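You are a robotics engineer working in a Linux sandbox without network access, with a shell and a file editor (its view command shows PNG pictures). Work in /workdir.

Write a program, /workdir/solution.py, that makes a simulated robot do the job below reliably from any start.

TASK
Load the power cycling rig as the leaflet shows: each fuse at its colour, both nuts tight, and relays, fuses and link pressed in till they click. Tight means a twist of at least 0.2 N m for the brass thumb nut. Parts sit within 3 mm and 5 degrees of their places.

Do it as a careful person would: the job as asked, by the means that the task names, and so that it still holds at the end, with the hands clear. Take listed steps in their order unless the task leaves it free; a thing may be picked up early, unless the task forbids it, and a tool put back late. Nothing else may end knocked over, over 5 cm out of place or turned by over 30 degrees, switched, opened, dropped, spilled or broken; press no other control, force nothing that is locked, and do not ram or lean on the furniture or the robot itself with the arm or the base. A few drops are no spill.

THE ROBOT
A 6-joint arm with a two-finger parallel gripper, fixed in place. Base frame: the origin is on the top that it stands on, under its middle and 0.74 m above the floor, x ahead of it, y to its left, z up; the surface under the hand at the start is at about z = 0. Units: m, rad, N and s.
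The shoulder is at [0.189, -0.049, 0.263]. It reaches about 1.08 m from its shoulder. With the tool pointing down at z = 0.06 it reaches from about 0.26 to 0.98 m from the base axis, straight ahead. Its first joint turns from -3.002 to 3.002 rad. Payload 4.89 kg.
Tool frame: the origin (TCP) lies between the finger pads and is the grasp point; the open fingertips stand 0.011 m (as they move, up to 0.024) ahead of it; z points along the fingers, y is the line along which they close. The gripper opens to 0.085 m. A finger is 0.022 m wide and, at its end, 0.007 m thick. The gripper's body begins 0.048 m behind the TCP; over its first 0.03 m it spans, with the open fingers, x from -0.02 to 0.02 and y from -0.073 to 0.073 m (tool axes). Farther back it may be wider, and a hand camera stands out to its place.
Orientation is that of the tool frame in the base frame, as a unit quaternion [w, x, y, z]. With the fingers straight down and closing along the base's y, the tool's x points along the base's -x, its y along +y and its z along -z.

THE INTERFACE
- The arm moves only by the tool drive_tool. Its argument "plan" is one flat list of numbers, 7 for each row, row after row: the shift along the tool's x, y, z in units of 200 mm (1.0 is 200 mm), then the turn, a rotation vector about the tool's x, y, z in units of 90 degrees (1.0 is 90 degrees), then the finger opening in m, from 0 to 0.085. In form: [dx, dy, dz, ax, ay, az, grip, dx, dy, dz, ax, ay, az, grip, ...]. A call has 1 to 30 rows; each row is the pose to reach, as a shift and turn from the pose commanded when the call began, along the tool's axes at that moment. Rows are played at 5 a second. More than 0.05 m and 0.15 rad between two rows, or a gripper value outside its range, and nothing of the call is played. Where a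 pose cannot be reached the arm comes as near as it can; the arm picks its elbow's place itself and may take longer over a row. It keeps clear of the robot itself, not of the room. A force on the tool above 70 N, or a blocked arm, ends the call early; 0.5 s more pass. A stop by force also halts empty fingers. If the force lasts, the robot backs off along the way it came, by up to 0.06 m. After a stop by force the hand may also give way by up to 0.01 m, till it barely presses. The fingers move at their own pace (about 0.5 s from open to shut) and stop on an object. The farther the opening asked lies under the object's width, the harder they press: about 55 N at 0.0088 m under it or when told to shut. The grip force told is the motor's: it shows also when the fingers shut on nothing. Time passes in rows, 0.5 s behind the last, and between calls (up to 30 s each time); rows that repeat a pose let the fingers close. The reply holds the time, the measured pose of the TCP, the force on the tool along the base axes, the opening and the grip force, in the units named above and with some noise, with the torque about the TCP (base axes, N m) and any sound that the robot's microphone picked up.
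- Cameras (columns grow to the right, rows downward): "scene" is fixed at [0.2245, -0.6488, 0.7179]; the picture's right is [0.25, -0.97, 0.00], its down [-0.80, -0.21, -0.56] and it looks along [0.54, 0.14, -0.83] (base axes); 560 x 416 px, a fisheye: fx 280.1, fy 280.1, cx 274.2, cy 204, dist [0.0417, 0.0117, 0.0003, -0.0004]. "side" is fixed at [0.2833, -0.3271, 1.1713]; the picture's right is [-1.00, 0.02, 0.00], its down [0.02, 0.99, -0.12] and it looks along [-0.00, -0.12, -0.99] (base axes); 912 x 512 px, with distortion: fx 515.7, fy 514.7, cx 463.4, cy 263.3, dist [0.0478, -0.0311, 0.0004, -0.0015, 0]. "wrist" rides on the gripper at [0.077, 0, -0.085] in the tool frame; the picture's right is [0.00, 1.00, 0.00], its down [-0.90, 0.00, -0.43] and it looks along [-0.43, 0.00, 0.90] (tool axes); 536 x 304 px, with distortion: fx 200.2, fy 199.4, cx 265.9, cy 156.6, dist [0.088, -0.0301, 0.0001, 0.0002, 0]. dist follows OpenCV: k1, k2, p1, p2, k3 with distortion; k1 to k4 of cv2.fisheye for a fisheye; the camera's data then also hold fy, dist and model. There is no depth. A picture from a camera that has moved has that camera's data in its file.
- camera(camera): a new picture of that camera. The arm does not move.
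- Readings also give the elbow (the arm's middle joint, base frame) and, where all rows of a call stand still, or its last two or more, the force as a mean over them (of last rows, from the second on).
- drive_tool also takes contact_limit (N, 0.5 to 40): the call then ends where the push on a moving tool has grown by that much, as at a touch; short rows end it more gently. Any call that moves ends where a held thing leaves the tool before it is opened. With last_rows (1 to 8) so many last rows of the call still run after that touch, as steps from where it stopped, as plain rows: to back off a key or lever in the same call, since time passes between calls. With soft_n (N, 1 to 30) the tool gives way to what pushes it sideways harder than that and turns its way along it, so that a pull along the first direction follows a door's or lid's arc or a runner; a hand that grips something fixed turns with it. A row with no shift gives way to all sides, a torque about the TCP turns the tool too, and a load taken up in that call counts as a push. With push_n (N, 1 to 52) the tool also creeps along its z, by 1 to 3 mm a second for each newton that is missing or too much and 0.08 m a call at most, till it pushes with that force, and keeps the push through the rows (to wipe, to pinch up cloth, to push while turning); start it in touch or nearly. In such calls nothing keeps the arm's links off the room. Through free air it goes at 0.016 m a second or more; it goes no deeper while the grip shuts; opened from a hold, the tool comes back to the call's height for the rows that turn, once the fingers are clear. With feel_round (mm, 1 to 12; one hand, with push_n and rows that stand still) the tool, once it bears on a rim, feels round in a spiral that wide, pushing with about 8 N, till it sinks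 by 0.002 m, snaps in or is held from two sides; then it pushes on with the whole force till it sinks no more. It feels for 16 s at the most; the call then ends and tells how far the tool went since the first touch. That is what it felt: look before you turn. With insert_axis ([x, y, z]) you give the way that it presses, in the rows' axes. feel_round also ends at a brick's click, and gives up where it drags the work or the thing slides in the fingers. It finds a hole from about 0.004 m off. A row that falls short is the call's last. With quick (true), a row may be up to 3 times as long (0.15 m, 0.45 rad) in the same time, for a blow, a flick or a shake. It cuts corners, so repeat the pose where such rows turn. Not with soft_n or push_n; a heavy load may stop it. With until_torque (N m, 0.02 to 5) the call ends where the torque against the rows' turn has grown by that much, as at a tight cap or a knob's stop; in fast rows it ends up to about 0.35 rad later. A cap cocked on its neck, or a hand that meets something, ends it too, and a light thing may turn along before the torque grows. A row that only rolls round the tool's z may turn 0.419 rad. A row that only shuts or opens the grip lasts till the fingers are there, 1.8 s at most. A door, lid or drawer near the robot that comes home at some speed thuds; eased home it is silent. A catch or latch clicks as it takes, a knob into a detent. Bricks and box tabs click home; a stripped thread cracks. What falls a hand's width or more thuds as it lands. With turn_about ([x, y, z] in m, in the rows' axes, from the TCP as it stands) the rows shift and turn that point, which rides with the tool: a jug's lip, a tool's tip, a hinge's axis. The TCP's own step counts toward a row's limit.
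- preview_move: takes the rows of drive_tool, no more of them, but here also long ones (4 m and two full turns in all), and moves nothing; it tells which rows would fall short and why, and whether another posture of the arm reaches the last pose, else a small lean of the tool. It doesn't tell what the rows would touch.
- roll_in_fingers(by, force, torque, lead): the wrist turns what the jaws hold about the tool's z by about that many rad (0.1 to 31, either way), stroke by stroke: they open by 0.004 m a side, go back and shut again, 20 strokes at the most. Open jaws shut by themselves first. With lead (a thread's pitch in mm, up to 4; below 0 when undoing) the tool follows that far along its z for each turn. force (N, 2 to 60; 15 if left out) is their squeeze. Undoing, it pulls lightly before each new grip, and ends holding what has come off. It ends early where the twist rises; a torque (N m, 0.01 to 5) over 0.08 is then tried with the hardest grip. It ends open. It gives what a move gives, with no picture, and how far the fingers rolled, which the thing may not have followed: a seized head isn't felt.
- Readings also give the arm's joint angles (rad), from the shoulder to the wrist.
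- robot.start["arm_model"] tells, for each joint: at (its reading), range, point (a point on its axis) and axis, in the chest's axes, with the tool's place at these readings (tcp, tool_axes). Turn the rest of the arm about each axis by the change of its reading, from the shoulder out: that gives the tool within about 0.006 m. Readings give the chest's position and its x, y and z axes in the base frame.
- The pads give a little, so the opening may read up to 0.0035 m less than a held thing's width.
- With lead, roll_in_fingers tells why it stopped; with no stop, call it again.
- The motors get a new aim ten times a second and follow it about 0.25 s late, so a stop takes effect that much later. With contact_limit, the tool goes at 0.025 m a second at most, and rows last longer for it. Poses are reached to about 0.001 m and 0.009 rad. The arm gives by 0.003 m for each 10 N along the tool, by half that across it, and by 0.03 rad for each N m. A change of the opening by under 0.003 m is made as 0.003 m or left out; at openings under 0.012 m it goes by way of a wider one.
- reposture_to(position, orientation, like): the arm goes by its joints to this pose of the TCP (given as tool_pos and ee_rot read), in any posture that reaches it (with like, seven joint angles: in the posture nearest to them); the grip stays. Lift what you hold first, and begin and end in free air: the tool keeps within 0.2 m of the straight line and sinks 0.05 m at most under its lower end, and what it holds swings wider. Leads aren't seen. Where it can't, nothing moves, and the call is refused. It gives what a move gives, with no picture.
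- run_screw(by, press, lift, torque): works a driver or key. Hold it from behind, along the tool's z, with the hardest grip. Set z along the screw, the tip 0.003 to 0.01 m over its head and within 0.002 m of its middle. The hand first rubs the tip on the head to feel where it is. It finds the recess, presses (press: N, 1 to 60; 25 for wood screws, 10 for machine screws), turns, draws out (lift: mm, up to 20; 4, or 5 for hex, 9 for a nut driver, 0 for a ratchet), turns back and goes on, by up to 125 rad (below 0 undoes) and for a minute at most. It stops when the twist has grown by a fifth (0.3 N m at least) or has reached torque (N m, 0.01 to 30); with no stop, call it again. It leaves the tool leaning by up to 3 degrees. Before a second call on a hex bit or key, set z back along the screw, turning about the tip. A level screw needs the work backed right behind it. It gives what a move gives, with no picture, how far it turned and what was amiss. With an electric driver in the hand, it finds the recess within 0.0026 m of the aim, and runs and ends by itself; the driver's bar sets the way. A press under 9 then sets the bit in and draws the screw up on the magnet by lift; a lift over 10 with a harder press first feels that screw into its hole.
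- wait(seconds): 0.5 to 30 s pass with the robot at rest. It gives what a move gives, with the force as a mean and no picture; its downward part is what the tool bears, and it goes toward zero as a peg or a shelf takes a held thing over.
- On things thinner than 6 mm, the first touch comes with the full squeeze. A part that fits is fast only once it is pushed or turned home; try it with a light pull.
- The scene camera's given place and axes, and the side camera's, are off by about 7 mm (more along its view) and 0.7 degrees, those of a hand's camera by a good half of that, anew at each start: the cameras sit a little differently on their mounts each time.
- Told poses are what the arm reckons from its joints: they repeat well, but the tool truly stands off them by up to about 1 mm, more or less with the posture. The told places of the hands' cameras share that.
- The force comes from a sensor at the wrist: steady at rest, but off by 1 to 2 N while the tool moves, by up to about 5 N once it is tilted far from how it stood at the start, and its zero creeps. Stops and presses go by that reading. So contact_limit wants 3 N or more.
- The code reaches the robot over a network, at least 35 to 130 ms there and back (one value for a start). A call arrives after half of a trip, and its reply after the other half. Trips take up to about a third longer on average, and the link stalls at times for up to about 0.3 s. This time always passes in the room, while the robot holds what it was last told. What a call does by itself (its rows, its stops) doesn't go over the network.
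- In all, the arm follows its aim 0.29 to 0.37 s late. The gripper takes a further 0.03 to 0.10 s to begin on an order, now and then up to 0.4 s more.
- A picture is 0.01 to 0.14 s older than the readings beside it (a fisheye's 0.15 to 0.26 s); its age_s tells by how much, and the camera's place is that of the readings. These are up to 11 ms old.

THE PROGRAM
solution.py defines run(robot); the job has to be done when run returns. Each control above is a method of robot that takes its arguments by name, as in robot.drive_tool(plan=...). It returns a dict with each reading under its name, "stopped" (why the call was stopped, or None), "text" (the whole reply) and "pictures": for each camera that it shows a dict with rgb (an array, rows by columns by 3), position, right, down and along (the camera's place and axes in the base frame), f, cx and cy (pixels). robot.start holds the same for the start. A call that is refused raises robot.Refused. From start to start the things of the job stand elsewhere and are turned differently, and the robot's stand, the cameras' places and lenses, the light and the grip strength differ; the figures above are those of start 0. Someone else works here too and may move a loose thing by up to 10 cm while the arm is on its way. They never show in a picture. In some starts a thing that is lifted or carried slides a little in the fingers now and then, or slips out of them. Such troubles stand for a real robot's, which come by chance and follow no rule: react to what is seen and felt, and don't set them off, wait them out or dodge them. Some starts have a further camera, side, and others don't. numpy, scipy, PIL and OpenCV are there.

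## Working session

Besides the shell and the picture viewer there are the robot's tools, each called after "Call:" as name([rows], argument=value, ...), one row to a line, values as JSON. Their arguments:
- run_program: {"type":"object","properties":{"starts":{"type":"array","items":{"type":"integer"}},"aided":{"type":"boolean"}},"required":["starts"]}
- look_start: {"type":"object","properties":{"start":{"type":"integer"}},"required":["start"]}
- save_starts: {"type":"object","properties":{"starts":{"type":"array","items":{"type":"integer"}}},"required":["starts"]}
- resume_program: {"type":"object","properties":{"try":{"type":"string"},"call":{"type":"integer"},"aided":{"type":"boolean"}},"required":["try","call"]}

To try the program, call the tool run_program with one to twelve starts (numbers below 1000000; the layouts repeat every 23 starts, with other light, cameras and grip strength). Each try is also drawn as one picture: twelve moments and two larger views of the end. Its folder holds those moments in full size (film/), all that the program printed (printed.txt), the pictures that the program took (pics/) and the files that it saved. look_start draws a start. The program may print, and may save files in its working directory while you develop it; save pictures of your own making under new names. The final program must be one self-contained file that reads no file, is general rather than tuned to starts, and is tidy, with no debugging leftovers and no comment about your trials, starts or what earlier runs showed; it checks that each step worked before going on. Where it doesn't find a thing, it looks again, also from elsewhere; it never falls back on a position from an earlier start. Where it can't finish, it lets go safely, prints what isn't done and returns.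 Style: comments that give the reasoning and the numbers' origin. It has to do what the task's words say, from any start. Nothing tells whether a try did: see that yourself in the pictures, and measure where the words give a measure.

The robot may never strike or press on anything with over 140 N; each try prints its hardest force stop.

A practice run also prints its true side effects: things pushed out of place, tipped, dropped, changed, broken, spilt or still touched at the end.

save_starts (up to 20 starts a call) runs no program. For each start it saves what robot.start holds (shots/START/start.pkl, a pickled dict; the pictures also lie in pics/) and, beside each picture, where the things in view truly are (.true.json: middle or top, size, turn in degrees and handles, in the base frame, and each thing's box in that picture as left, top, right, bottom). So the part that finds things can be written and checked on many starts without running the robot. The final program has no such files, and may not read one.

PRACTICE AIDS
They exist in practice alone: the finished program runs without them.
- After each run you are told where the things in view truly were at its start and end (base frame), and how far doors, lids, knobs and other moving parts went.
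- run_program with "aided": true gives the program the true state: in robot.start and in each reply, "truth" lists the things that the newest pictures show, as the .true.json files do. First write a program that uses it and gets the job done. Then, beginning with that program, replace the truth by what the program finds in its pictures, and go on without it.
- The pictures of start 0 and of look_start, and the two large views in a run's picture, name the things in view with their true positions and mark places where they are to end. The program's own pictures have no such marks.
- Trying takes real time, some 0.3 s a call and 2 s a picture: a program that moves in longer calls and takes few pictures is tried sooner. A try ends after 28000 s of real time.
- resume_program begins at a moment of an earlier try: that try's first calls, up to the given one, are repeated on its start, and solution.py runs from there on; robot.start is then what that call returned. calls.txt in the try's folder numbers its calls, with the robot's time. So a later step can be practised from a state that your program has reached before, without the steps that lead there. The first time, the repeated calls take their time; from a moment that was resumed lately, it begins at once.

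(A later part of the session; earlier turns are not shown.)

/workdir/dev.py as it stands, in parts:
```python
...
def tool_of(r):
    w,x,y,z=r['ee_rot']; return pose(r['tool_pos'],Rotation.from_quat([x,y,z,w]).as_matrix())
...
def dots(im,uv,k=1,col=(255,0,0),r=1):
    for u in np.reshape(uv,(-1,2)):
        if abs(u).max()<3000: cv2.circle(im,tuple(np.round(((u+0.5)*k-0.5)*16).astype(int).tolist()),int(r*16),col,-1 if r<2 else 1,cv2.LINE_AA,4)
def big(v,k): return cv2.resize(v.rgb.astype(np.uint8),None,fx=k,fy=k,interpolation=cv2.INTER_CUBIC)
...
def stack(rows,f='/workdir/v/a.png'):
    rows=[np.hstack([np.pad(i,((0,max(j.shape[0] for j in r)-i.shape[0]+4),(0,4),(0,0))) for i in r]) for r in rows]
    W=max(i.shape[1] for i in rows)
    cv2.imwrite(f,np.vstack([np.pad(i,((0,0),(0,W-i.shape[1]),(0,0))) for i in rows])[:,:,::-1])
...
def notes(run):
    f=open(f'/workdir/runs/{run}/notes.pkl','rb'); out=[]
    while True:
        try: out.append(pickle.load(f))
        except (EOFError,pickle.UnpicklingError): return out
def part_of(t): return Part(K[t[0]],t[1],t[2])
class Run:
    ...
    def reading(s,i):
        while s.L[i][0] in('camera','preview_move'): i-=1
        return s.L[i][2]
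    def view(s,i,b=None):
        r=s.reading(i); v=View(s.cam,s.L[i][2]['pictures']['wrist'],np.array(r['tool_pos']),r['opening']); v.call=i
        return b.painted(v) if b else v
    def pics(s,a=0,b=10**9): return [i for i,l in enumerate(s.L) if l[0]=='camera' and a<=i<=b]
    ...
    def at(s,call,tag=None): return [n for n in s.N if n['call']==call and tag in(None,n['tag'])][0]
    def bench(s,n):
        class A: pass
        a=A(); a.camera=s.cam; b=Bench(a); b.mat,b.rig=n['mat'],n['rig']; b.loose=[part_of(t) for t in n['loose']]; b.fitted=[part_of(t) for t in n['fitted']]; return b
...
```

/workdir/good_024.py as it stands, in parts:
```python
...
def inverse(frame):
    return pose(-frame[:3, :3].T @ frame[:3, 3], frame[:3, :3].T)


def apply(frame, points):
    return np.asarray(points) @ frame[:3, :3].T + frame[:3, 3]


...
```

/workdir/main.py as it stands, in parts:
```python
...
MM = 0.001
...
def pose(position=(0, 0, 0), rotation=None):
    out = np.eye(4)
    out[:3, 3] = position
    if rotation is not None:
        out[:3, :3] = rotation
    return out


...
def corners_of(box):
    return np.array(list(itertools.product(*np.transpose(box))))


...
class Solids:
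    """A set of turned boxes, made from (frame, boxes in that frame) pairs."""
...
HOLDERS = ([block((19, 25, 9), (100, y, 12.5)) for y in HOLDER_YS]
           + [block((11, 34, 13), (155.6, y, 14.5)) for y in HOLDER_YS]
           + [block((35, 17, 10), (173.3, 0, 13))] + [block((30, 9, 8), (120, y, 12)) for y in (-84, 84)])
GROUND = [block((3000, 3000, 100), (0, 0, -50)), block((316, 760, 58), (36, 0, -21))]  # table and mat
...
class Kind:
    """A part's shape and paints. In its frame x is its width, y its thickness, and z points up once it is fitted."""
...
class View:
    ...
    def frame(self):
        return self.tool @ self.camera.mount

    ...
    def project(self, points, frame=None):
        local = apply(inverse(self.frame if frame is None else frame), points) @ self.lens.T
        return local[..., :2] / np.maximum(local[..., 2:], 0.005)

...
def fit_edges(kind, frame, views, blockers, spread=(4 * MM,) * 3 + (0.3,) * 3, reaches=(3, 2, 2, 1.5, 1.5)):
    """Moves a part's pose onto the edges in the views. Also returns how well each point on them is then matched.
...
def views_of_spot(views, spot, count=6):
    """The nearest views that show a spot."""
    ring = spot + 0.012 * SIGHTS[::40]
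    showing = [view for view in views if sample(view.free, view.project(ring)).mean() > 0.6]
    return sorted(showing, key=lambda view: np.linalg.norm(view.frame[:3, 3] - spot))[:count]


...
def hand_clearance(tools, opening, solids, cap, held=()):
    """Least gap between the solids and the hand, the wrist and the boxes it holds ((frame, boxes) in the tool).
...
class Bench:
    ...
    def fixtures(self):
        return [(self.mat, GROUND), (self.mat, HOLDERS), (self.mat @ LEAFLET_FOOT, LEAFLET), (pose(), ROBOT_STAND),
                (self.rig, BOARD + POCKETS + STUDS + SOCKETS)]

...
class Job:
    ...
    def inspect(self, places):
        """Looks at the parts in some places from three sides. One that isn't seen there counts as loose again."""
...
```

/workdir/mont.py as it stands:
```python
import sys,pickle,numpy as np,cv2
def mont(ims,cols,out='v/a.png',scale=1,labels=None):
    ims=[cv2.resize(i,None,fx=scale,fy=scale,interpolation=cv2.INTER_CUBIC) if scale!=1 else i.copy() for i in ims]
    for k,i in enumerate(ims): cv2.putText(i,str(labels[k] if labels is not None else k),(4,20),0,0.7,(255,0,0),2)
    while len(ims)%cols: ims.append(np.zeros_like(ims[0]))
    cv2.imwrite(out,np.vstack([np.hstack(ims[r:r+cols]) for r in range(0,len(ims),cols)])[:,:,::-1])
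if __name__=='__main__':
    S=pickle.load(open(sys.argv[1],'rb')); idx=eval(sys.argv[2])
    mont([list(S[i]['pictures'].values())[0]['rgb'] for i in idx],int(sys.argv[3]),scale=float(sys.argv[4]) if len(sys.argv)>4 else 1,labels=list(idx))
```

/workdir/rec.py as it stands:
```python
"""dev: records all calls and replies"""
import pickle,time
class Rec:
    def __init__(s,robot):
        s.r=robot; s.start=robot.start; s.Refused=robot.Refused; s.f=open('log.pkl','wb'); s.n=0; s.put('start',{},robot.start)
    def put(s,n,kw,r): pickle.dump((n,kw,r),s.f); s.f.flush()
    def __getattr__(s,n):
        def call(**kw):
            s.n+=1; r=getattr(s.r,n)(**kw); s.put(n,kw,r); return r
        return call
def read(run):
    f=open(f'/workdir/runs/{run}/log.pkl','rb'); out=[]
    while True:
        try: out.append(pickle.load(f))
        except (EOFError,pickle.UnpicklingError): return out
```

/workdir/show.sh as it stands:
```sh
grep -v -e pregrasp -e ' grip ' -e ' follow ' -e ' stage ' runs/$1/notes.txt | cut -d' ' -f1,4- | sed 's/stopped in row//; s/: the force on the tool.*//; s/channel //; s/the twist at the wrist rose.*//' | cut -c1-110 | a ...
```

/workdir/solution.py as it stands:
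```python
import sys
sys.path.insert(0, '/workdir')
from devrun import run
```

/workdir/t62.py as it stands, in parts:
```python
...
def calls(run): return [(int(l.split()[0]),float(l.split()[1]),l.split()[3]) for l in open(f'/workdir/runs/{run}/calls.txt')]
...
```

Call:
run_program(starts=[97,103])

```text
start 97: the program ran to its end; ended at 1733 s after 1072 calls; force stops 0; side effects: none; picture: runs/027_start97/film.png
truly, at the start (base frame, m): test module middle [0.344, -0.879, 0.015], turned -66.0 degrees; heat sink middle [0.367, -0.792, 0.019], turned -114.0 degrees; test module middle [0.376, -0.725, 0.015], turned -88.0 degrees; heat sink middle [0.432, -0.775, 0.019], turned 180.0 degrees; test module middle [0.478, -0.861, 0.015], turned -126.0 degrees; heat sink middle [0.509, -0.741, 0.019], turned 63.0 degrees; test module middle [0.549, -0.918, 0.013], turned 167.0 degrees; heat sink middle [0.426, -0.926, 0.018], turned -97.0 degrees; clamp bar middle [0.464, -0.54, 0.021], turned 90.0 degrees; plug-in relay middle [0.407, -0.372, 0.016], turned -118.0 degrees; orange fuse middle [0.531, -0.222, 0.012], turned 73.0 degrees; plug-in relay middle [0.395, -0.275, 0.016], turned -121.0 degrees; yellow fuse middle [0.525, -0.355, 0.012], turned -2.0 degrees; plug-in relay middle [0.445, -0.248, 0.026], turned 90.0 degrees; red fuse middle [0.527, -0.157, 0.012], turned 134.0 degrees; plug-in relay middle [0.381, -0.147, 0.012], turned 118.0 degrees
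truly, at the end (base frame, m): test module middle [0.3, -0.567, 0.043], turned -90.0 degrees; heat sink middle [0.299, -0.624, 0.061], turned 90.0 degrees; test module middle [0.299, -0.624, 0.043], turned -90.0 degrees; heat sink middle [0.299, -0.511, 0.061], turned -90.0 degrees; test module middle [0.299, -0.511, 0.043], turned -90.0 degrees; heat sink middle [0.3, -0.568, 0.061], turned 90.0 degrees; test module middle [0.299, -0.456, 0.043], turned 90.0 degrees; heat sink middle [0.299, -0.456, 0.06], turned -90.0 degrees; clamp bar middle [0.299, -0.539, 0.077], turned -90.0 degrees; plug-in relay middle [0.351, -0.511, 0.05], turned -90.0 degrees; orange fuse middle [0.395, -0.623, 0.05], turned -91.0 degrees; plug-in relay middle [0.351, -0.567, 0.05], turned -90.0 degrees; yellow fuse middle [0.395, -0.567, 0.05], turned -91.0 degrees; plug-in relay middle [0.351, -0.455, 0.05], turned 90.0 degrees; red fuse middle [0.395, -0.512, 0.05], turned -90.0 degrees; plug-in relay middle [0.351, -0.623, 0.05], turned -88.0 degrees
Setback: there is no part in the fingers.
Setback: the hand can't get a close view.
The rig is loaded.

start 103: the program ran to its end; ended at 1823 s after 1134 calls; force stops 0; side effects: none; picture: runs/027_start103/film.png
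truly, at the start (base frame, m): test module middle [0.429, -0.731, 0.015], turned 127.0 degrees; heat sink middle [0.256, -0.693, 0.019], turned 4.0 degrees; test module middle [0.377, -0.716, 0.015], turned 100.0 degrees; heat sink middle [0.264, -0.763, 0.019], turned 55.0 degrees; test module middle [0.402, -0.782, 0.015], turned -180.0 degrees; heat sink middle [0.332, -0.782, 0.019], turned -180.0 degrees; test module middle [0.237, -0.858, 0.015], turned 119.0 degrees; heat sink middle [0.297, -0.829, 0.019], turned 85.0 degrees; clamp bar middle [0.364, -0.49, 0.021], turned 90.0 degrees; plug-in relay middle [0.309, -0.309, 0.016], turned 25.0 degrees; orange fuse middle [0.447, -0.203, 0.008], turned 90.0 degrees; plug-in relay middle [0.375, -0.253, 0.016], turned 1.0 degrees; yellow fuse middle [0.409, -0.352, 0.013], turned 106.0 degrees; plug-in relay middle [0.29, -0.207, 0.016], turned -8.0 degrees; red fuse middle [0.404, -0.099, 0.009], turned 55.0 degrees; plug-in relay middle [0.348, -0.11, 0.016], turned 93.0 degrees
truly, at the end (base frame, m): test module middle [0.199, -0.518, 0.043], turned 89.0 degrees; heat sink middle [0.199, -0.406, 0.061], turned -91.0 degrees; test module middle [0.199, -0.462, 0.043], turned 90.0 degrees; heat sink middle [0.199, -0.461, 0.061], turned -90.0 degrees; test module middle [0.199, -0.574, 0.043], turned 90.0 degrees; heat sink middle [0.199, -0.573, 0.06], turned 89.0 degrees; test module middle [0.199, -0.406, 0.043], turned -90.0 degrees; heat sink middle [0.199, -0.518, 0.06], turned 90.0 degrees; clamp bar middle [0.199, -0.49, 0.076], turned 90.0 degrees; plug-in relay middle [0.252, -0.405, 0.05], turned -90.0 degrees; orange fuse middle [0.295, -0.574, 0.05], turned -91.0 degrees; plug-in relay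 middle [0.251, -0.461, 0.05], turned -90.0 degrees; yellow fuse middle [0.295, -0.519, 0.05], turned -91.0 degrees; plug-in relay middle [0.251, -0.573, 0.05], turned -90.0 degrees; red fuse middle [0.295, -0.462, 0.051], turned -90.0 degrees; plug-in relay middle [0.251, -0.518, 0.05], turned -92.0 degrees
Setback: the fingers met something beside the relay.
Setback: the fingers met something beside the relay.
Setback: the fingers met something beside the relay.
Setback: the fingers met something beside the relay.
The rig is loaded.
```

```bash
cd /workdir; cp good_024.py solution.py; bash show.sh 027_start97 300 620; python3 - <<'EOF'
from dev import *
for run in ('027_start97',):
    N=notes(run); last=None
    for n in N:
        bars=[(apply(inverse(n['mat']),t[1][:3,3]).round(3).tolist(),round(t[2],2)) for t in n['loose'] if t[0]=='clamp bar']
        if bars!=last: print(n['call'],n['tag'],bars)
        last=bars
EOF
```

```text
 | 303 pressed 0.87 
315 inspect 4's module 1.02 [0.1 -0.7 0.2] 0.595
324 close heat sink 0.919 [23.0 -252.3 19.0] 4.12 | 333 move 1's heat sink 24.9 5.75 5 | 336 hover 0.749 [0.2 -0.0 2.1] [0.1 -1.5 -0.1] | 342 pressed -2.2 
354 close heat sink 0.943 [163.9 -200.8 18.2] 0.994 | 362 move 2's heat sink 25.1 0.994 0 | 365 hover 0.458 [0.1 0.1 0.0] [-0.0 0.2 0.1] | 371 pressed 5.65  | 373 hover 0.63 [0.0 -0.2 3.4] [-0.1 1.9 -0.0] | 379 pressed 2.79 
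390 close heat sink 0.979 [84.4 -234.8 18.8] 1.08 | 399 move 3's heat sink 25.3 4.69 5 | 402 hover 0.685 [0.1 -0.2 0.1] [-0.0 0.1 -0.1] | 408 pressed 6.98  | 410 hover 0.675 [0.1 -0.2 0.0] [-0.0 0.1 -0.1] | 419 pressed 0.218 
431 close heat sink 0.993 [80.8 -386.9 16.1] 18.5 | 440 move None 20.5 26.5 45
455 close heat sink 0.932 [10.3 -224.3 18.7] 3.25 | 463 move 4's heat sink 25 5.26 5 | 466 hover 0.753 [0.2 -0.1 2.0] [0.1 -1.3 -0.2] | 472 pressed -2.15 
484 inspect 1's heat sink 0.943 [-0.1 -0.2 -0.1] 0.508
484 inspect 2's heat sink 0.998 [0.4 -2.5 -0.1] 0.204
484 inspect 3's heat sink 0.993 [0.1 0.3 0.1] 0.178
484 inspect 4's heat sink 0.955 [0.3 -0.4 -0.1] 0.358
493 close clamp bar 0.971 [118.9 0.2 20.9] 0.65 | 501 move the clamp bar 16.7 9.92 10 | 505 hover 0.447 [-0.6 0.1 -0.7] [0.0 0.1 0.0] | 511 pressed 0.471 
522 inspect the clamp bar 0.631 [-0.1 1.0 0.3] 7.13
531 inspect the clamp bar 0.628 [-0.9 0.3 -0.3] 0.419
540 close nut 0.938 [176.1 107.1 14.9] 2.36 | 549 move nut 1 18 2.36 0 | 552 hover 0.444 [-0.1 -0.0 -0.1] [-0.0 0.0 0.0] | 558 pressed 0.151 
569 close nut 0.897 [203.5 -80.8 9.0] 21.7 | 577 move nut 2 16.7 21.7 0 | 580 hover 0.43 [0.4 -0.0 0.3] [0.0 -0.0 -0.0] | 588 pressed -0.122 
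600 inspect nut 1 0.683 [0.1 -0.1 0.3] 1.08
600 inspect nut 2 0.927 [-0.2 0.2 -0.7] 3.6 | 606 rolled 12 False 92.9 [-0.0 0.1 -0.7]   | 608 rolled 12 False 91 [0.3 0.0 0.8]   | 610 rolled 9.76 False 89.4 [0.4 -0.3 -0.4]   | 618 rolled 12 False 91.9 [0.2 -0.1 0.6]   | 620 rolled 12 False 90 [0.1 0.3 -0.1]  
50 survey [([0.119, -0.0, 0.021], np.float64(1.03))]
59 close [([0.119, -0.0, 0.021], np.float64(1.03)), ([-0.3, -0.056, 0.009], np.float64(0.85))]
260 survey [([0.119, -0.0, 0.021], np.float64(0.94))]
354 close [([0.119, -0.0, 0.021], np.float64(0.94)), ([-0.347, -0.323, 0.008], np.float64(0.7))]
455 close [([0.119, -0.0, 0.021], np.float64(0.94)), ([-0.347, -0.323, 0.008], np.float64(0.7)), ([0.134, 0.009, 0.008], np.float64(0.68))]
493 close [([-0.347, -0.323, 0.008], np.float64(0.7)), ([0.134, 0.009, 0.008], np.float64(0.68)), ([0.119, 0.0, 0.021], np.float64(0.97))]
501 move [([-0.347, -0.323, 0.008], np.float64(0.7)), ([0.134, 0.009, 0.008], np.float64(0.68))]
820 survey []
```

```bash
cd /workdir; bash show.sh 027_start103 440 900
```

```text
 | 444 rolled 0 True 88.9 [-0.1 -0.0 0.2] 
456 inspect nut 1 1.07 [-0.0 -0.1 -6.0] 0.92
456 inspect nut 2 1.1 [-0.1 -0.4 -5.7] 2.28
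466 close relay 0.927 [43.8 283.4 15.7] 90.3 | 475 move 1's relay 18.3 25.3 65 | 478 hover 0.551 [-0.2 -0.1 -0.1] [-0.0 -0.0 -0.0] | 487 pressed -0.204 snap
498 close relay 1.03 [100.9 380.3 16.0] 90.6
505 TROUBLE the fingers met something beside the relay  2
562 survey 8 12
571 inspect 1's relay 1.07 [0.1 0.1 -0.2] 0.549
580 close relay 1.02 [101.8 380.0 15.5] 89.9
587 TROUBLE the fingers met something beside the relay  2
635 survey 8 12
645 close relay 0.983 [100.1 380.4 15.9] 90.4
652 TROUBLE the fingers met something beside the relay  2
709 survey 8 12
718 close relay 0.994 [100.3 380.5 15.7] 90.1
725 TROUBLE the fingers met something beside the relay  2
773 survey 8 12
782 close relay 1.01 [100.3 380.2 15.8] 89.9 | 790 move 2's relay 16.7 29.9 60 | 794 hover 0.544 [-0.5 -0.0 -0.4] [-0.0 0.0 0.0] | 804 pressed 0.153 snap
816 close relay 0.85 [129.0 237.5 15.8] 90.5 | 824 move None 15.2 1.47 0
838 close relay 0.934 [-5.6 194.1 15.9] 90.1 | 847 move 3's relay 18.8 25.1 65 | 851 hover 0.558 [-0.1 -0.0 -0.1] [0.0 -0.0 -0.0] | 860 pressed 0.611 snap
871 close relay 0.978 [62.6 181.2 16.1] 90.1 | 879 move None 19.3 5.13 5
894 close relay 0.903 [38.7 194.3 15.3] 90.4
```

```bash
cd /workdir; cat > t65.py <<'EOF'
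from dev import *
R=Run('027_start103')
rows=[[]]
for c in (505,587,652,725):
    n=R.at(c,'TROUBLE'); b=R.bench(n)
    cl=[m for m in R.N if m['tag']=='close' and m['call']<c][-1]; part=part_of(cl['keep'][0])
    for i in range(c-3,c+1):
        name,kw,r=R.L[i]
        if name=='drive_tool':
            T=inverse(b.mat)@tool_of(r); print(i,T[:3,3].round(4),'z',T[:3,2].round(2),'y',T[:3,1].round(2),r['ft_force'],r['wrist_torque'],r['opening'],(r['stopped'] or '')[:60])
    T=tool_of(R.reading(c)); 
    print(' part',(inverse(b.mat)@part.frame)[:3].round(3).tolist())
    for g,nm in zip(b.fixtures(),'ground holders leaflet stand rig'.split()):
        print('  ',nm,hand_clearance(T[None],R.reading(c)['opening'],Solids([g]),0.05)[0].round(4),end='')
    print('  loose',[(p.kind.name,hand_clearance(T[None],R.reading(c)['opening'],Solids([p.group]),0.05)[0].round(4)) for p in b.loose if np.linalg.norm(p.frame[:3,3]-T[:3,3])<0.12])
    i=R.pics(0,c)[-1]; v=R.view(i); im=big(v,1.5)
    for box in HOLDERS+GROUND[1:]: dots(im,v.project(apply(b.mat,corners_of(box))),1.5,r=1.5)
    if len(rows[-1])==2: rows.append([])
    rows[-1].append(im)
stack(rows)
EOF
python3 t65.py; cat src/65_grasp.py
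```

```text
504 [0.1174 0.3803 0.0569] z [-0.58 -0.02 -0.81] y [ 0.05 -1.   -0.01] [-2.2, 0.6, 0.3] [-0.18, -0.27, 0.06] 0.0277 
505 [0.1177 0.3806 0.04  ] z [-0.58 -0.02 -0.81] y [ 0.05 -1.   -0.01] [-1.1, 0.9, -0.6] [-0.21, -0.11, 0.07] 0.0277 stopped in row 2: the force on the tool changed by as much a
 part [[0.052, -0.01, 0.999, 0.103], [-0.999, 0.008, 0.052, 0.38], [-0.008, -1.0, -0.01, 0.016]]
   ground 0.0059   holders 0.0011   leaflet 0.05   stand 0.05   rig 0.05  loose [('relay', np.float64(0.0023)), ('red fuse', np.float64(0.0243))]
586 [0.1173 0.3806 0.0569] z [-0.58 -0.03 -0.82] y [ 0.05 -1.   -0.  ] [-2.3, 0.8, -1.0] [-0.2, -0.17, 0.07] 0.0277 
587 [0.1178 0.3804 0.0398] z [-0.58 -0.02 -0.82] y [ 0.05 -1.   -0.01] [-1.4, 0.9, -0.9] [-0.22, -0.15, 0.09] 0.0277 stopped in row 2: the force on the tool changed by as much a
 part [[-0.047, -0.001, 0.999, 0.103], [0.999, -0.004, 0.047, 0.38], [0.004, 1.0, 0.002, 0.016]]
   ground 0.0057   holders 0.0008   leaflet 0.05   stand 0.05   rig 0.05  loose [('relay', np.float64(0.002)), ('red fuse', np.float64(0.024))]
651 [0.1177 0.3809 0.0565] z [-0.59 -0.02 -0.81] y [ 0.03 -1.    0.  ] [-2.1, 1.3, -0.2] [-0.27, -0.2, 0.13] 0.0273 
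652 [0.1182 0.3814 0.0389] z [-0.59 -0.02 -0.81] y [ 0.03 -1.    0.  ] [-1.9, 2.3, -0.9] [-0.17, -0.2, 0.05] 0.0273 stopped in row 2: the force on the tool changed by as much a
 part [[-0.043, 0.006, 0.999, 0.103], [0.999, 0.02, 0.043, 0.38], [-0.019, 1.0, -0.007, 0.016]]
   ground 0.0051   holders 0.0018   leaflet 0.05   stand 0.05   rig 0.05  loose [('red fuse', np.float64(0.0229)), ('relay', np.float64(0.0015))]
724 [0.1172 0.38   0.0573] z [-0.58 -0.01 -0.81] y [ 0.05 -1.   -0.02] [-2.6, 1.2, -0.4] [-0.26, -0.27, 0.09] 0.0277 
725 [0.1177 0.3799 0.04  ] z [-0.58 -0.01 -0.82] y [ 0.05 -1.   -0.02] [-1.0, 1.7, -0.2] [-0.27, -0.18, 0.11] 0.0277 stopped in row 2: the force on the tool changed by as much a
 part [[-0.045, 0.003, 0.999, 0.103], [0.999, -0.018, 0.045, 0.38], [0.018, 1.0, -0.002, 0.016]]
   ground 0.0057   holders 0.0006   leaflet 0.05   stand 0.05   rig 0.05  loose [('red fuse', np.float64(0.0242)), ('relay', np.float64(0.0017))]
# ---------------------------------------------------------------- choosing a grasp

# A way to hold a part: the tool's pose in the part's frame, the width held, how good that is (about 0 to 15),
# which of the WAYS it is, and the gap between each open finger and the part.
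GRASP = np.dtype([("tool", float, (4, 4)), ("width", float), ("worth", float), ("way", int), ("play", float)])
# The hand's turns in a part's frame: closing along each axis, either way round, and coming from every 5 degrees.
WAYS = np.array([pose(rotation=np.roll(turn([0, angle, 0]) @ np.diag([sign, sign, 1]), axis - 1, 0))
                 for axis in range(3) for sign in (1, -1) for angle in np.arange(0, 360, 5) * DEG])
HOVER = 0.045  # the hand comes in from this far
TIGHT, ROOMY = 0.7 * MM, 3 * MM  # the least gap to anything else, about the arm's accuracy, and one that is ample
TAKING, LETTING_GO = (6 * MM, 4 * MM, 2.2 * MM), 2.5 * MM  # the gaps that the open fingers may have


def pad_cover(points, across, along):
    """Middle, spread and area of the points (x, z) that a pad covers, with its end's middle at each place of a grid."""
    # The pad's outer millimetre doesn't count, since the hand may be that far off.
    beside = np.abs(points[:, 0] - across[:, None]) < PAD_HALF_WIDTH - MM
    behind = np.abs(points[:, 1] - along[:, None] + PAD_LENGTH / 2) < PAD_LENGTH / 2 - MM
    count, *sums = (((beside * weights) @ behind.T).ravel() for weights in (1.0, *points.T, np.sum(points ** 2, 1)))
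    x, z, squares = np.array(sums) / np.maximum(count, 1)
    return np.column_stack([x, z]), np.sqrt(np.maximum(squares - x * x - z * z, 0)), count


@functools.lru_cache(500)
def grasps_of(kind, way):
    """The places where the pads hold a kind of part firmly, with the hand turned one of the WAYS."""
    rotation, axis = WAYS[way][:3, :3], np.abs(WAYS[way][:3, 1]).argmax()
    if kind.size[axis] > FULL_OPENING:
        return np.zeros(0, GRASP)
    plane = rotation[:, [0, 2]]
    body = kind.middle @ plane
    reach = min(kind.size.max() // 0.004 * 2, 40)
    across, along = body[0] + np.arange(-reach, reach + 1, 2) * MM, body[1] + np.arange(-12, 25) * MM
    places = np.array(list(itertools.product(across, along)))
    middles, spreads, counts = zip(*[pad_cover(kind.contacts(axis, side) @ plane, across, along) for side in (0, 1)])
    # A wide patch bears most twist. It should lie in the pad's middle and the part's, and face its fellow.
    worth = (np.minimum(*spreads) / MM + 0.25 * np.sqrt(np.maximum(*counts)) - 2 * (axis == 2)
             - 0.10 * np.linalg.norm(middles[0] - places + [0, 8 * MM], axis=1) / MM
             - 0.12 * np.linalg.norm(middles[0] - body, axis=1) / MM
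             - 0.50 * np.linalg.norm(middles[0] - middles[1], axis=1) / MM)
    firm = (worth > -1) & (np.minimum(*counts) > 3)
    grasps = np.zeros(firm.sum(), GRASP)
    grasps["tool"], grasps["width"], grasps["worth"], grasps["way"] = WAYS[way], kind.size[axis], worth[firm], way
    grasps["tool"][:, :3, 3] = (places[firm] - [0, fingertip(kind.size[axis])]) @ plane.T
    return grasps


def grasps_for(kind, wanted):
    return np.concatenate([np.zeros(0, GRASP)] + [grasps_of(kind, way) for way in np.flatnonzero(wanted)])


def lean_of(tools):
    return angle_between(tools[..., :3, 2], -UP)


def backed_off(tools, distance=HOVER):
    """The hand drawn back from a part: upwards, as far as that slides the pads along its faces."""
    out, closing = tools.copy(), tools[..., :3, 1]
    out[..., :3, 3] += distance * unit(UP - closing * closing[..., 2:])
    return out


def pad_room(grasps, frame, solids):
    """The gap between the solids and the pads of each grasp, shut on a part at `frame`."""
    room = np.zeros(len(grasps))
    for width in np.unique(grasps["width"]):
        these = grasps["width"] == width
        room[these] = solids.clearance(frame @ grasps["tool"][these], hand_boxes(width)[:2], ROOMY)
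    return room


def rated(grasps, frame, solids, plays=()):
    """The grasps that the hand can take on a part at `frame`, with the room there added to their worth.

    With `plays` the best of those is chosen for each; without, the fingers are only to let go."""
    near, around = solids.near(frame[:3, 3], 0.15), solids.near(frame[:3, 3], 0.4)
    shut, tools = pad_room(grasps, frame, near), frame @ grasps["tool"]
    reach = np.minimum(joint_room(tools), joint_room(backed_off(tools)))
    kept = [grasps[:0]]
    for width in np.unique(grasps["width"]):
        these = (grasps["width"] == width) & (shut > TIGHT) & (reach > 0.03)
        some = grasps[these]
        # Play between the open fingers and the part is of use only as far as there is room outside them too.
        rooms = np.array([np.minimum(near.clearance(tools[these], hand_boxes(width + 2 * play), ROOMY), 0.6 * play)
                          for play in plays or [LETTING_GO]])
        room = np.min([rooms.max(0), shut[these], back_clearance(tools[these], around, 3 * ROOMY) / 3], 0)
        if plays:
            some["play"] = np.take(plays, rooms.argmax(0))
        # Near a joint's end, or leaning far, the arm is less sure to go where it is told.
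        some["worth"] += (3 * np.sqrt(np.maximum(room, 0) / MM) + 8 * np.minimum(reach[these], 0.3)
                          - (lean_of(tools[these]) / (40 * DEG)) ** 2)
        kept.append(some[room > TIGHT])
    return np.concatenate(kept)


def best_per_way(grasps, count=1):
    """The best few grasps for each turn of the hand."""
    grasps = grasps[np.lexsort([-grasps["worth"], grasps["way"]])]
    return grasps[np.arange(len(grasps)) - np.searchsorted(grasps["way"], grasps["way"]) < count]


# A part is taken at `start` and let go at `goal`; `place` is None if that is only a spot on the mat.
Move = collections.namedtuple("Move", "start grasp goal place")
STEEPEST_TAKE = 55 * DEG
FIRM = 2  # a grasp worth less than this carries a part, but wouldn't bear the push that fits it


def fitting_moves(part, place, rig, solids):
    """The moves that take a part straight to its place, best first."""
    kind, moves = part.kind, []
    for start, goal in itertools.product(part.frame @ kind.spins, rig @ place.frame @ kind.twins):
        there = goal @ WAYS
        # The fingers close level and the camera isn't underneath, so that it sees the part over its place.
        grasps = grasps_for(kind, (lean_of(start @ WAYS) < STEEPEST_TAKE) & (lean_of(there) < place.steepest)
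                            & (np.abs(there[:, 2, 1]) < 0.1) & (there[:, 2, 0] > -0.12))
        in_tool = np.einsum("nji,ncj->nci", grasps["tool"][:, :3, :3], kind.corners - grasps["tool"][:, None, :3, 3])
        in_sight = np.max((in_tool - CAMERA[:3, 3]) @ [1, 0, -np.tan(SIGHT_AHEAD)], 1, initial=-1) < 0
        grasps = rated(rated(grasps[in_sight & (grasps["worth"] > FIRM)], goal, solids), start, solids, TAKING)
        moves += [Move(start, grasp, goal, place) for grasp in best_per_way(grasps)]
    return sorted(moves, key=lambda move: -move.grasp["worth"])


def taking_ways(part, solids, random):
    """Start poses with the better grasps there: square to the part's faces first, then ever more askew.

    A hand that comes askew opens wider and takes the part by its corners; that does for moving it aside."""
    for skew in np.linspace(0, 30, 16) * DEG:
        start = nudged(part.frame, np.r_[0, 0, 0, skew * unit(random.normal(size=3))])
        plays = [play + 0.45 * np.sin(skew) * np.median(part.kind.size) for play in TAKING]
        grasps = rated(grasps_for(part.kind, lean_of(start @ WAYS) < STEEPEST_TAKE), start, solids, plays)
        if len(grasps):
            yield start, grasps


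def putting_moves(kind, rests, start, grasps, spot, solids):
    """For each way that a part is to rest at a spot on the mat, the best move that puts it there; best first."""
    moves, ground = [], Solids([(pose(spot), GROUND[:1])])
    for lying in [rest @ twin[:3, :3] for rest in rests for twin in kind.twins]:
        level = resting(kind, spot, lying)
        some = grasps[lean_of(level @ grasps["tool"]) < 60 * DEG]
        some = best_per_way(some[pad_room(some, level, ground) > 1.5 * MM], 2)
        for yaw in np.arange(0, 360, 30) * DEG:
            goal = resting(kind, spot, yawed(yaw) @ lying)
            fit = rated(some, goal, solids)
            if len(fit) and solids.clearance(shifted(goal, UP * 0.006)[None], kind.boxes, 0.006)[0] > 0.005:
                fit["worth"] -= (goal[2, 3] - spot[2]) / (4 * MM)  # what stands tall may topple as the fingers open
                moves.append(Move(start, fit[fit["worth"].argmax()], goal, None))
    return sorted(moves, key=lambda move: -move.grasp["worth"])
```

View /workdir/v/a.png

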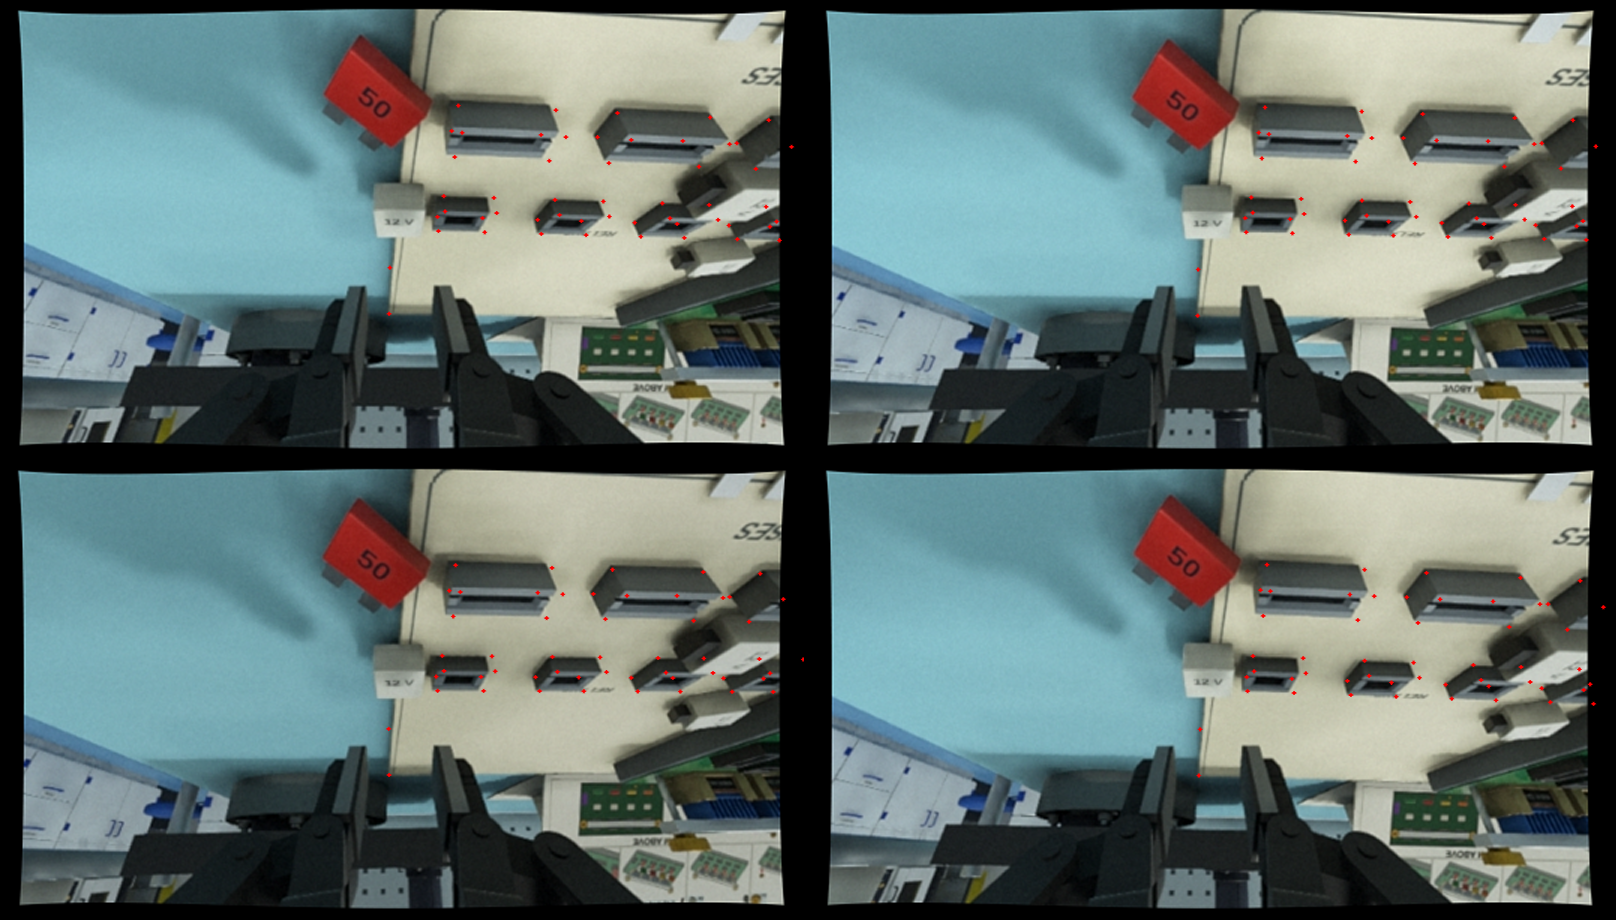

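```bash
cd /workdir; export OMP_NUM_THREADS=1 OPENBLAS_NUM_THREADS=1; cat > t66.py <<'EOF'
from dev import *
runs=sys.argv[1:]
class Kd: pass
import inspect
print(inspect.getsource(Kind.__init__))
print(inspect.getsource(block))
EOF
python3 t66.py; ls runs | grep 023_
```

```text
    def __init__(self, name, pieces, rests, pitch=3 * MM, details=None, holes=()):
        """`pieces` are (box, paint) pairs, the main paint first; `rests` are the ways it may be put down.

        `details` are finer boxes for its edges, and `holes` the places (mm) along x where a stud goes through."""
        self.name, self.boxes, self.rests = name, [box for box, _ in pieces], rests
        # The turns that leave it as it was: half round, and upside down too if it is all of a piece.
        flips = [UPRIGHT, UPSIDE_DOWN] if len(pieces) == 1 else [UPRIGHT]
        self.twins = np.array([pose(rotation=yawed(yaw) @ flip) for yaw in (0, np.pi) for flip in flips])
        self.paints = list(dict.fromkeys(paint for _, paint in pieces))
        self.corners = np.concatenate([corners_of(box) for box in self.boxes])
        self.size = np.ptp(self.corners, axis=0)
        self.middle = max(self.boxes, key=lambda box: np.prod(box[1] - box[0])).mean(0)  # of its body
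        edges, self.core = self.outline(details or self.boxes)
        self.edges = np.array(edges + [edge for x in holes for side in (-1, 1) for edge in
                                       ring_edges(np.array([x * MM, 0, side * self.size[2] / 2]), HOLE_RADIUS, side)])
        # The points on the outside, with the area that each shows towards each of the SIGHTS.
        faces, solid = self.faces(pieces, pitch)
        faces = faces[solid.distance(faces[:, :3] + faces[:, 3:6] * 0.1 * MM) > 0]
        self.points, self.paint = faces[:, :3], faces[:, 7].astype(int)
        self.wide_paints = [paint for k, paint in enumerate(self.paints)
                            if faces[self.paint == k, 6].sum() > 0.22 * faces[:, 6].sum()]
        self.shown = np.array([faces[:, 6] * np.maximum(faces[:, 3:6] @ sight, 0) * ~solid.hide(self.points, sight)
                               for sight in SIGHTS], np.float32)

def block(size, centre=(0, 0, 0)):
    """Low and high corner (m) of a box given in millimetres."""
    return (np.array(centre) + np.outer([-0.5, 0.5], size)) * MM

023_start59
023_start60
023_start61
023_start62
023_start63
023_start64
023_start65
023_start66
023_start69
023_start70
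023_start71
023_start74
```

```bash
cd /workdir; export OMP_NUM_THREADS=1 OPENBLAS_NUM_THREADS=1; cat > t66.py <<'EOF'
from dev import *
# fit each holder's box to the close views taken after the stands are empty
names=['r']*4+['f']*4+['l','b','b']
for run in sys.argv[1:]:
    R=Run(run); b=R.bench(R.N[-1]); calls=R.pics()
    V=[R.view(i) for i in calls[len(calls)//2:]]
    out=[]
    for nm,box in zip(names,HOLDERS):
        c=box.mean(0); kind=Kind('h',[(box-c,'white')],[UPRIGHT]); f=b.mat@pose(c)
        vs=views_of_spot(V,f[:3,3],16)
        best=None
        for dy in (-3,0,3):
            g,m=fit_edges(kind,f@pose([0,dy*MM,0]),vs,Solids([(b.mat,GROUND[:1])]),spread=(4*MM,4*MM,0.1*MM,0.001,0.001,0.001),reaches=(3,2,2,1.5,1.5))
            if best is None or m.mean()>best[0]: best=(m.mean(),(inverse(b.mat)@g)[:2,3]/MM)
        out.append('%s %.1f,%.1f(%.1f)'%(nm,*best[1],best[0]))
    print(run[4:],' '.join(out))
EOF
python3 t66.py 027_start103 027_start97 023_start59 023_start60 023_start61 023_start62 023_start63 023_start64 023_start69 023_start71
```

```text
start103 r 100.0,178.2(0.5) r 99.9,234.9(0.5) r 100.0,292.3(0.6) r 100.2,349.2(0.6) f 156.0,178.1(0.4) f 155.9,234.9(0.4) f 156.0,292.4(0.4) f 156.0,349.2(0.4) l 173.1,0.3(0.4) b 120.0,-84.3(0.5) b 120.0,85.9(0.5)
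start97 r 100.0,177.9(0.6) r 100.0,234.9(0.6) r 100.1,292.3(0.4) r 100.1,349.0(0.7) f 156.2,177.8(0.4) f 156.1,234.8(0.4) f 156.1,292.1(0.4) f 156.2,349.0(0.4) l 173.1,0.1(0.5) b 119.9,-84.7(0.4) b 119.9,84.5(0.4)
start59 r 99.4,174.9(0.7) r 99.5,228.6(0.8) r 99.7,288.6(0.6) r 98.3,341.7(0.5) f 155.9,176.0(0.7) f 155.8,230.6(0.7) f 155.3,286.7(0.7) f 155.6,343.0(0.7) l 172.9,-1.9(0.6) b 120.1,-86.1(0.3) b 119.9,84.3(0.4)
start60 r 100.0,178.2(0.5) r 100.1,234.8(0.5) r 100.1,292.2(0.5) r 99.8,348.9(0.6) f 156.1,178.0(0.5) f 156.2,234.9(0.5) f 155.8,292.2(0.4) f 156.2,349.0(0.6) l 173.0,0.2(0.4) b 119.9,-85.7(0.4) b 120.0,84.4(0.4)
start61 r 100.2,178.1(0.6) r 100.0,234.8(0.5) r 100.0,292.2(0.6) r 100.0,349.0(0.6) f 156.2,178.1(0.5) f 156.1,234.9(0.4) f 156.1,292.1(0.5) f 156.1,349.0(0.5) l 173.3,-0.1(0.4) b 119.9,-84.7(0.6) b 120.0,84.6(0.4)
start62 r 99.9,178.0(0.7) r 100.0,235.0(0.7) r 100.0,292.1(0.6) r 100.0,348.9(0.6) f 155.9,178.2(0.5) f 155.9,235.0(0.6) f 155.8,292.2(0.5) f 155.8,348.9(0.3) l 173.3,-0.3(0.4) b 119.6,-84.5(0.6) b 120.1,84.5(0.5)
start63 r 99.7,177.9(0.5) r 99.8,234.7(0.6) r 99.9,291.9(0.5) r 99.8,348.7(0.5) f 155.8,177.9(0.4) f 155.8,234.5(0.4) f 155.7,292.2(0.4) f 155.8,348.7(0.4) l 173.1,0.1(0.3) b 119.7,-84.6(0.4) b 119.7,84.6(0.3)
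start64 r 100.1,177.9(0.6) r 100.1,234.7(0.5) r 100.0,291.9(0.7) r 100.2,348.9(0.7) f 156.1,178.1(0.5) f 156.1,234.9(0.5) f 156.0,292.5(0.3) f 156.1,348.9(0.5) l 173.0,-0.0(0.4) b 119.7,-84.5(0.6) b 120.0,84.6(0.4)
start69 r 99.9,178.0(0.6) r 100.0,234.7(0.5) r 99.9,292.2(0.6) r 100.0,348.9(0.6) f 156.1,177.9(0.6) f 156.1,234.7(0.5) f 156.1,292.0(0.5) f 156.1,348.9(0.5) l 173.3,0.0(0.4) b 120.1,-84.6(0.5) b 119.9,84.5(0.5)
start71 r 100.1,177.4(0.5) r 100.0,234.3(0.6) r 100.2,291.0(0.6) r 100.2,348.0(0.6) f 155.8,177.6(0.4) f 155.6,234.2(0.4) f 155.8,290.8(0.4) f 156.2,348.1(0.4) l 173.1,-0.6(0.6) b 119.9,-84.7(0.4) b 120.1,84.3(0.4)
```

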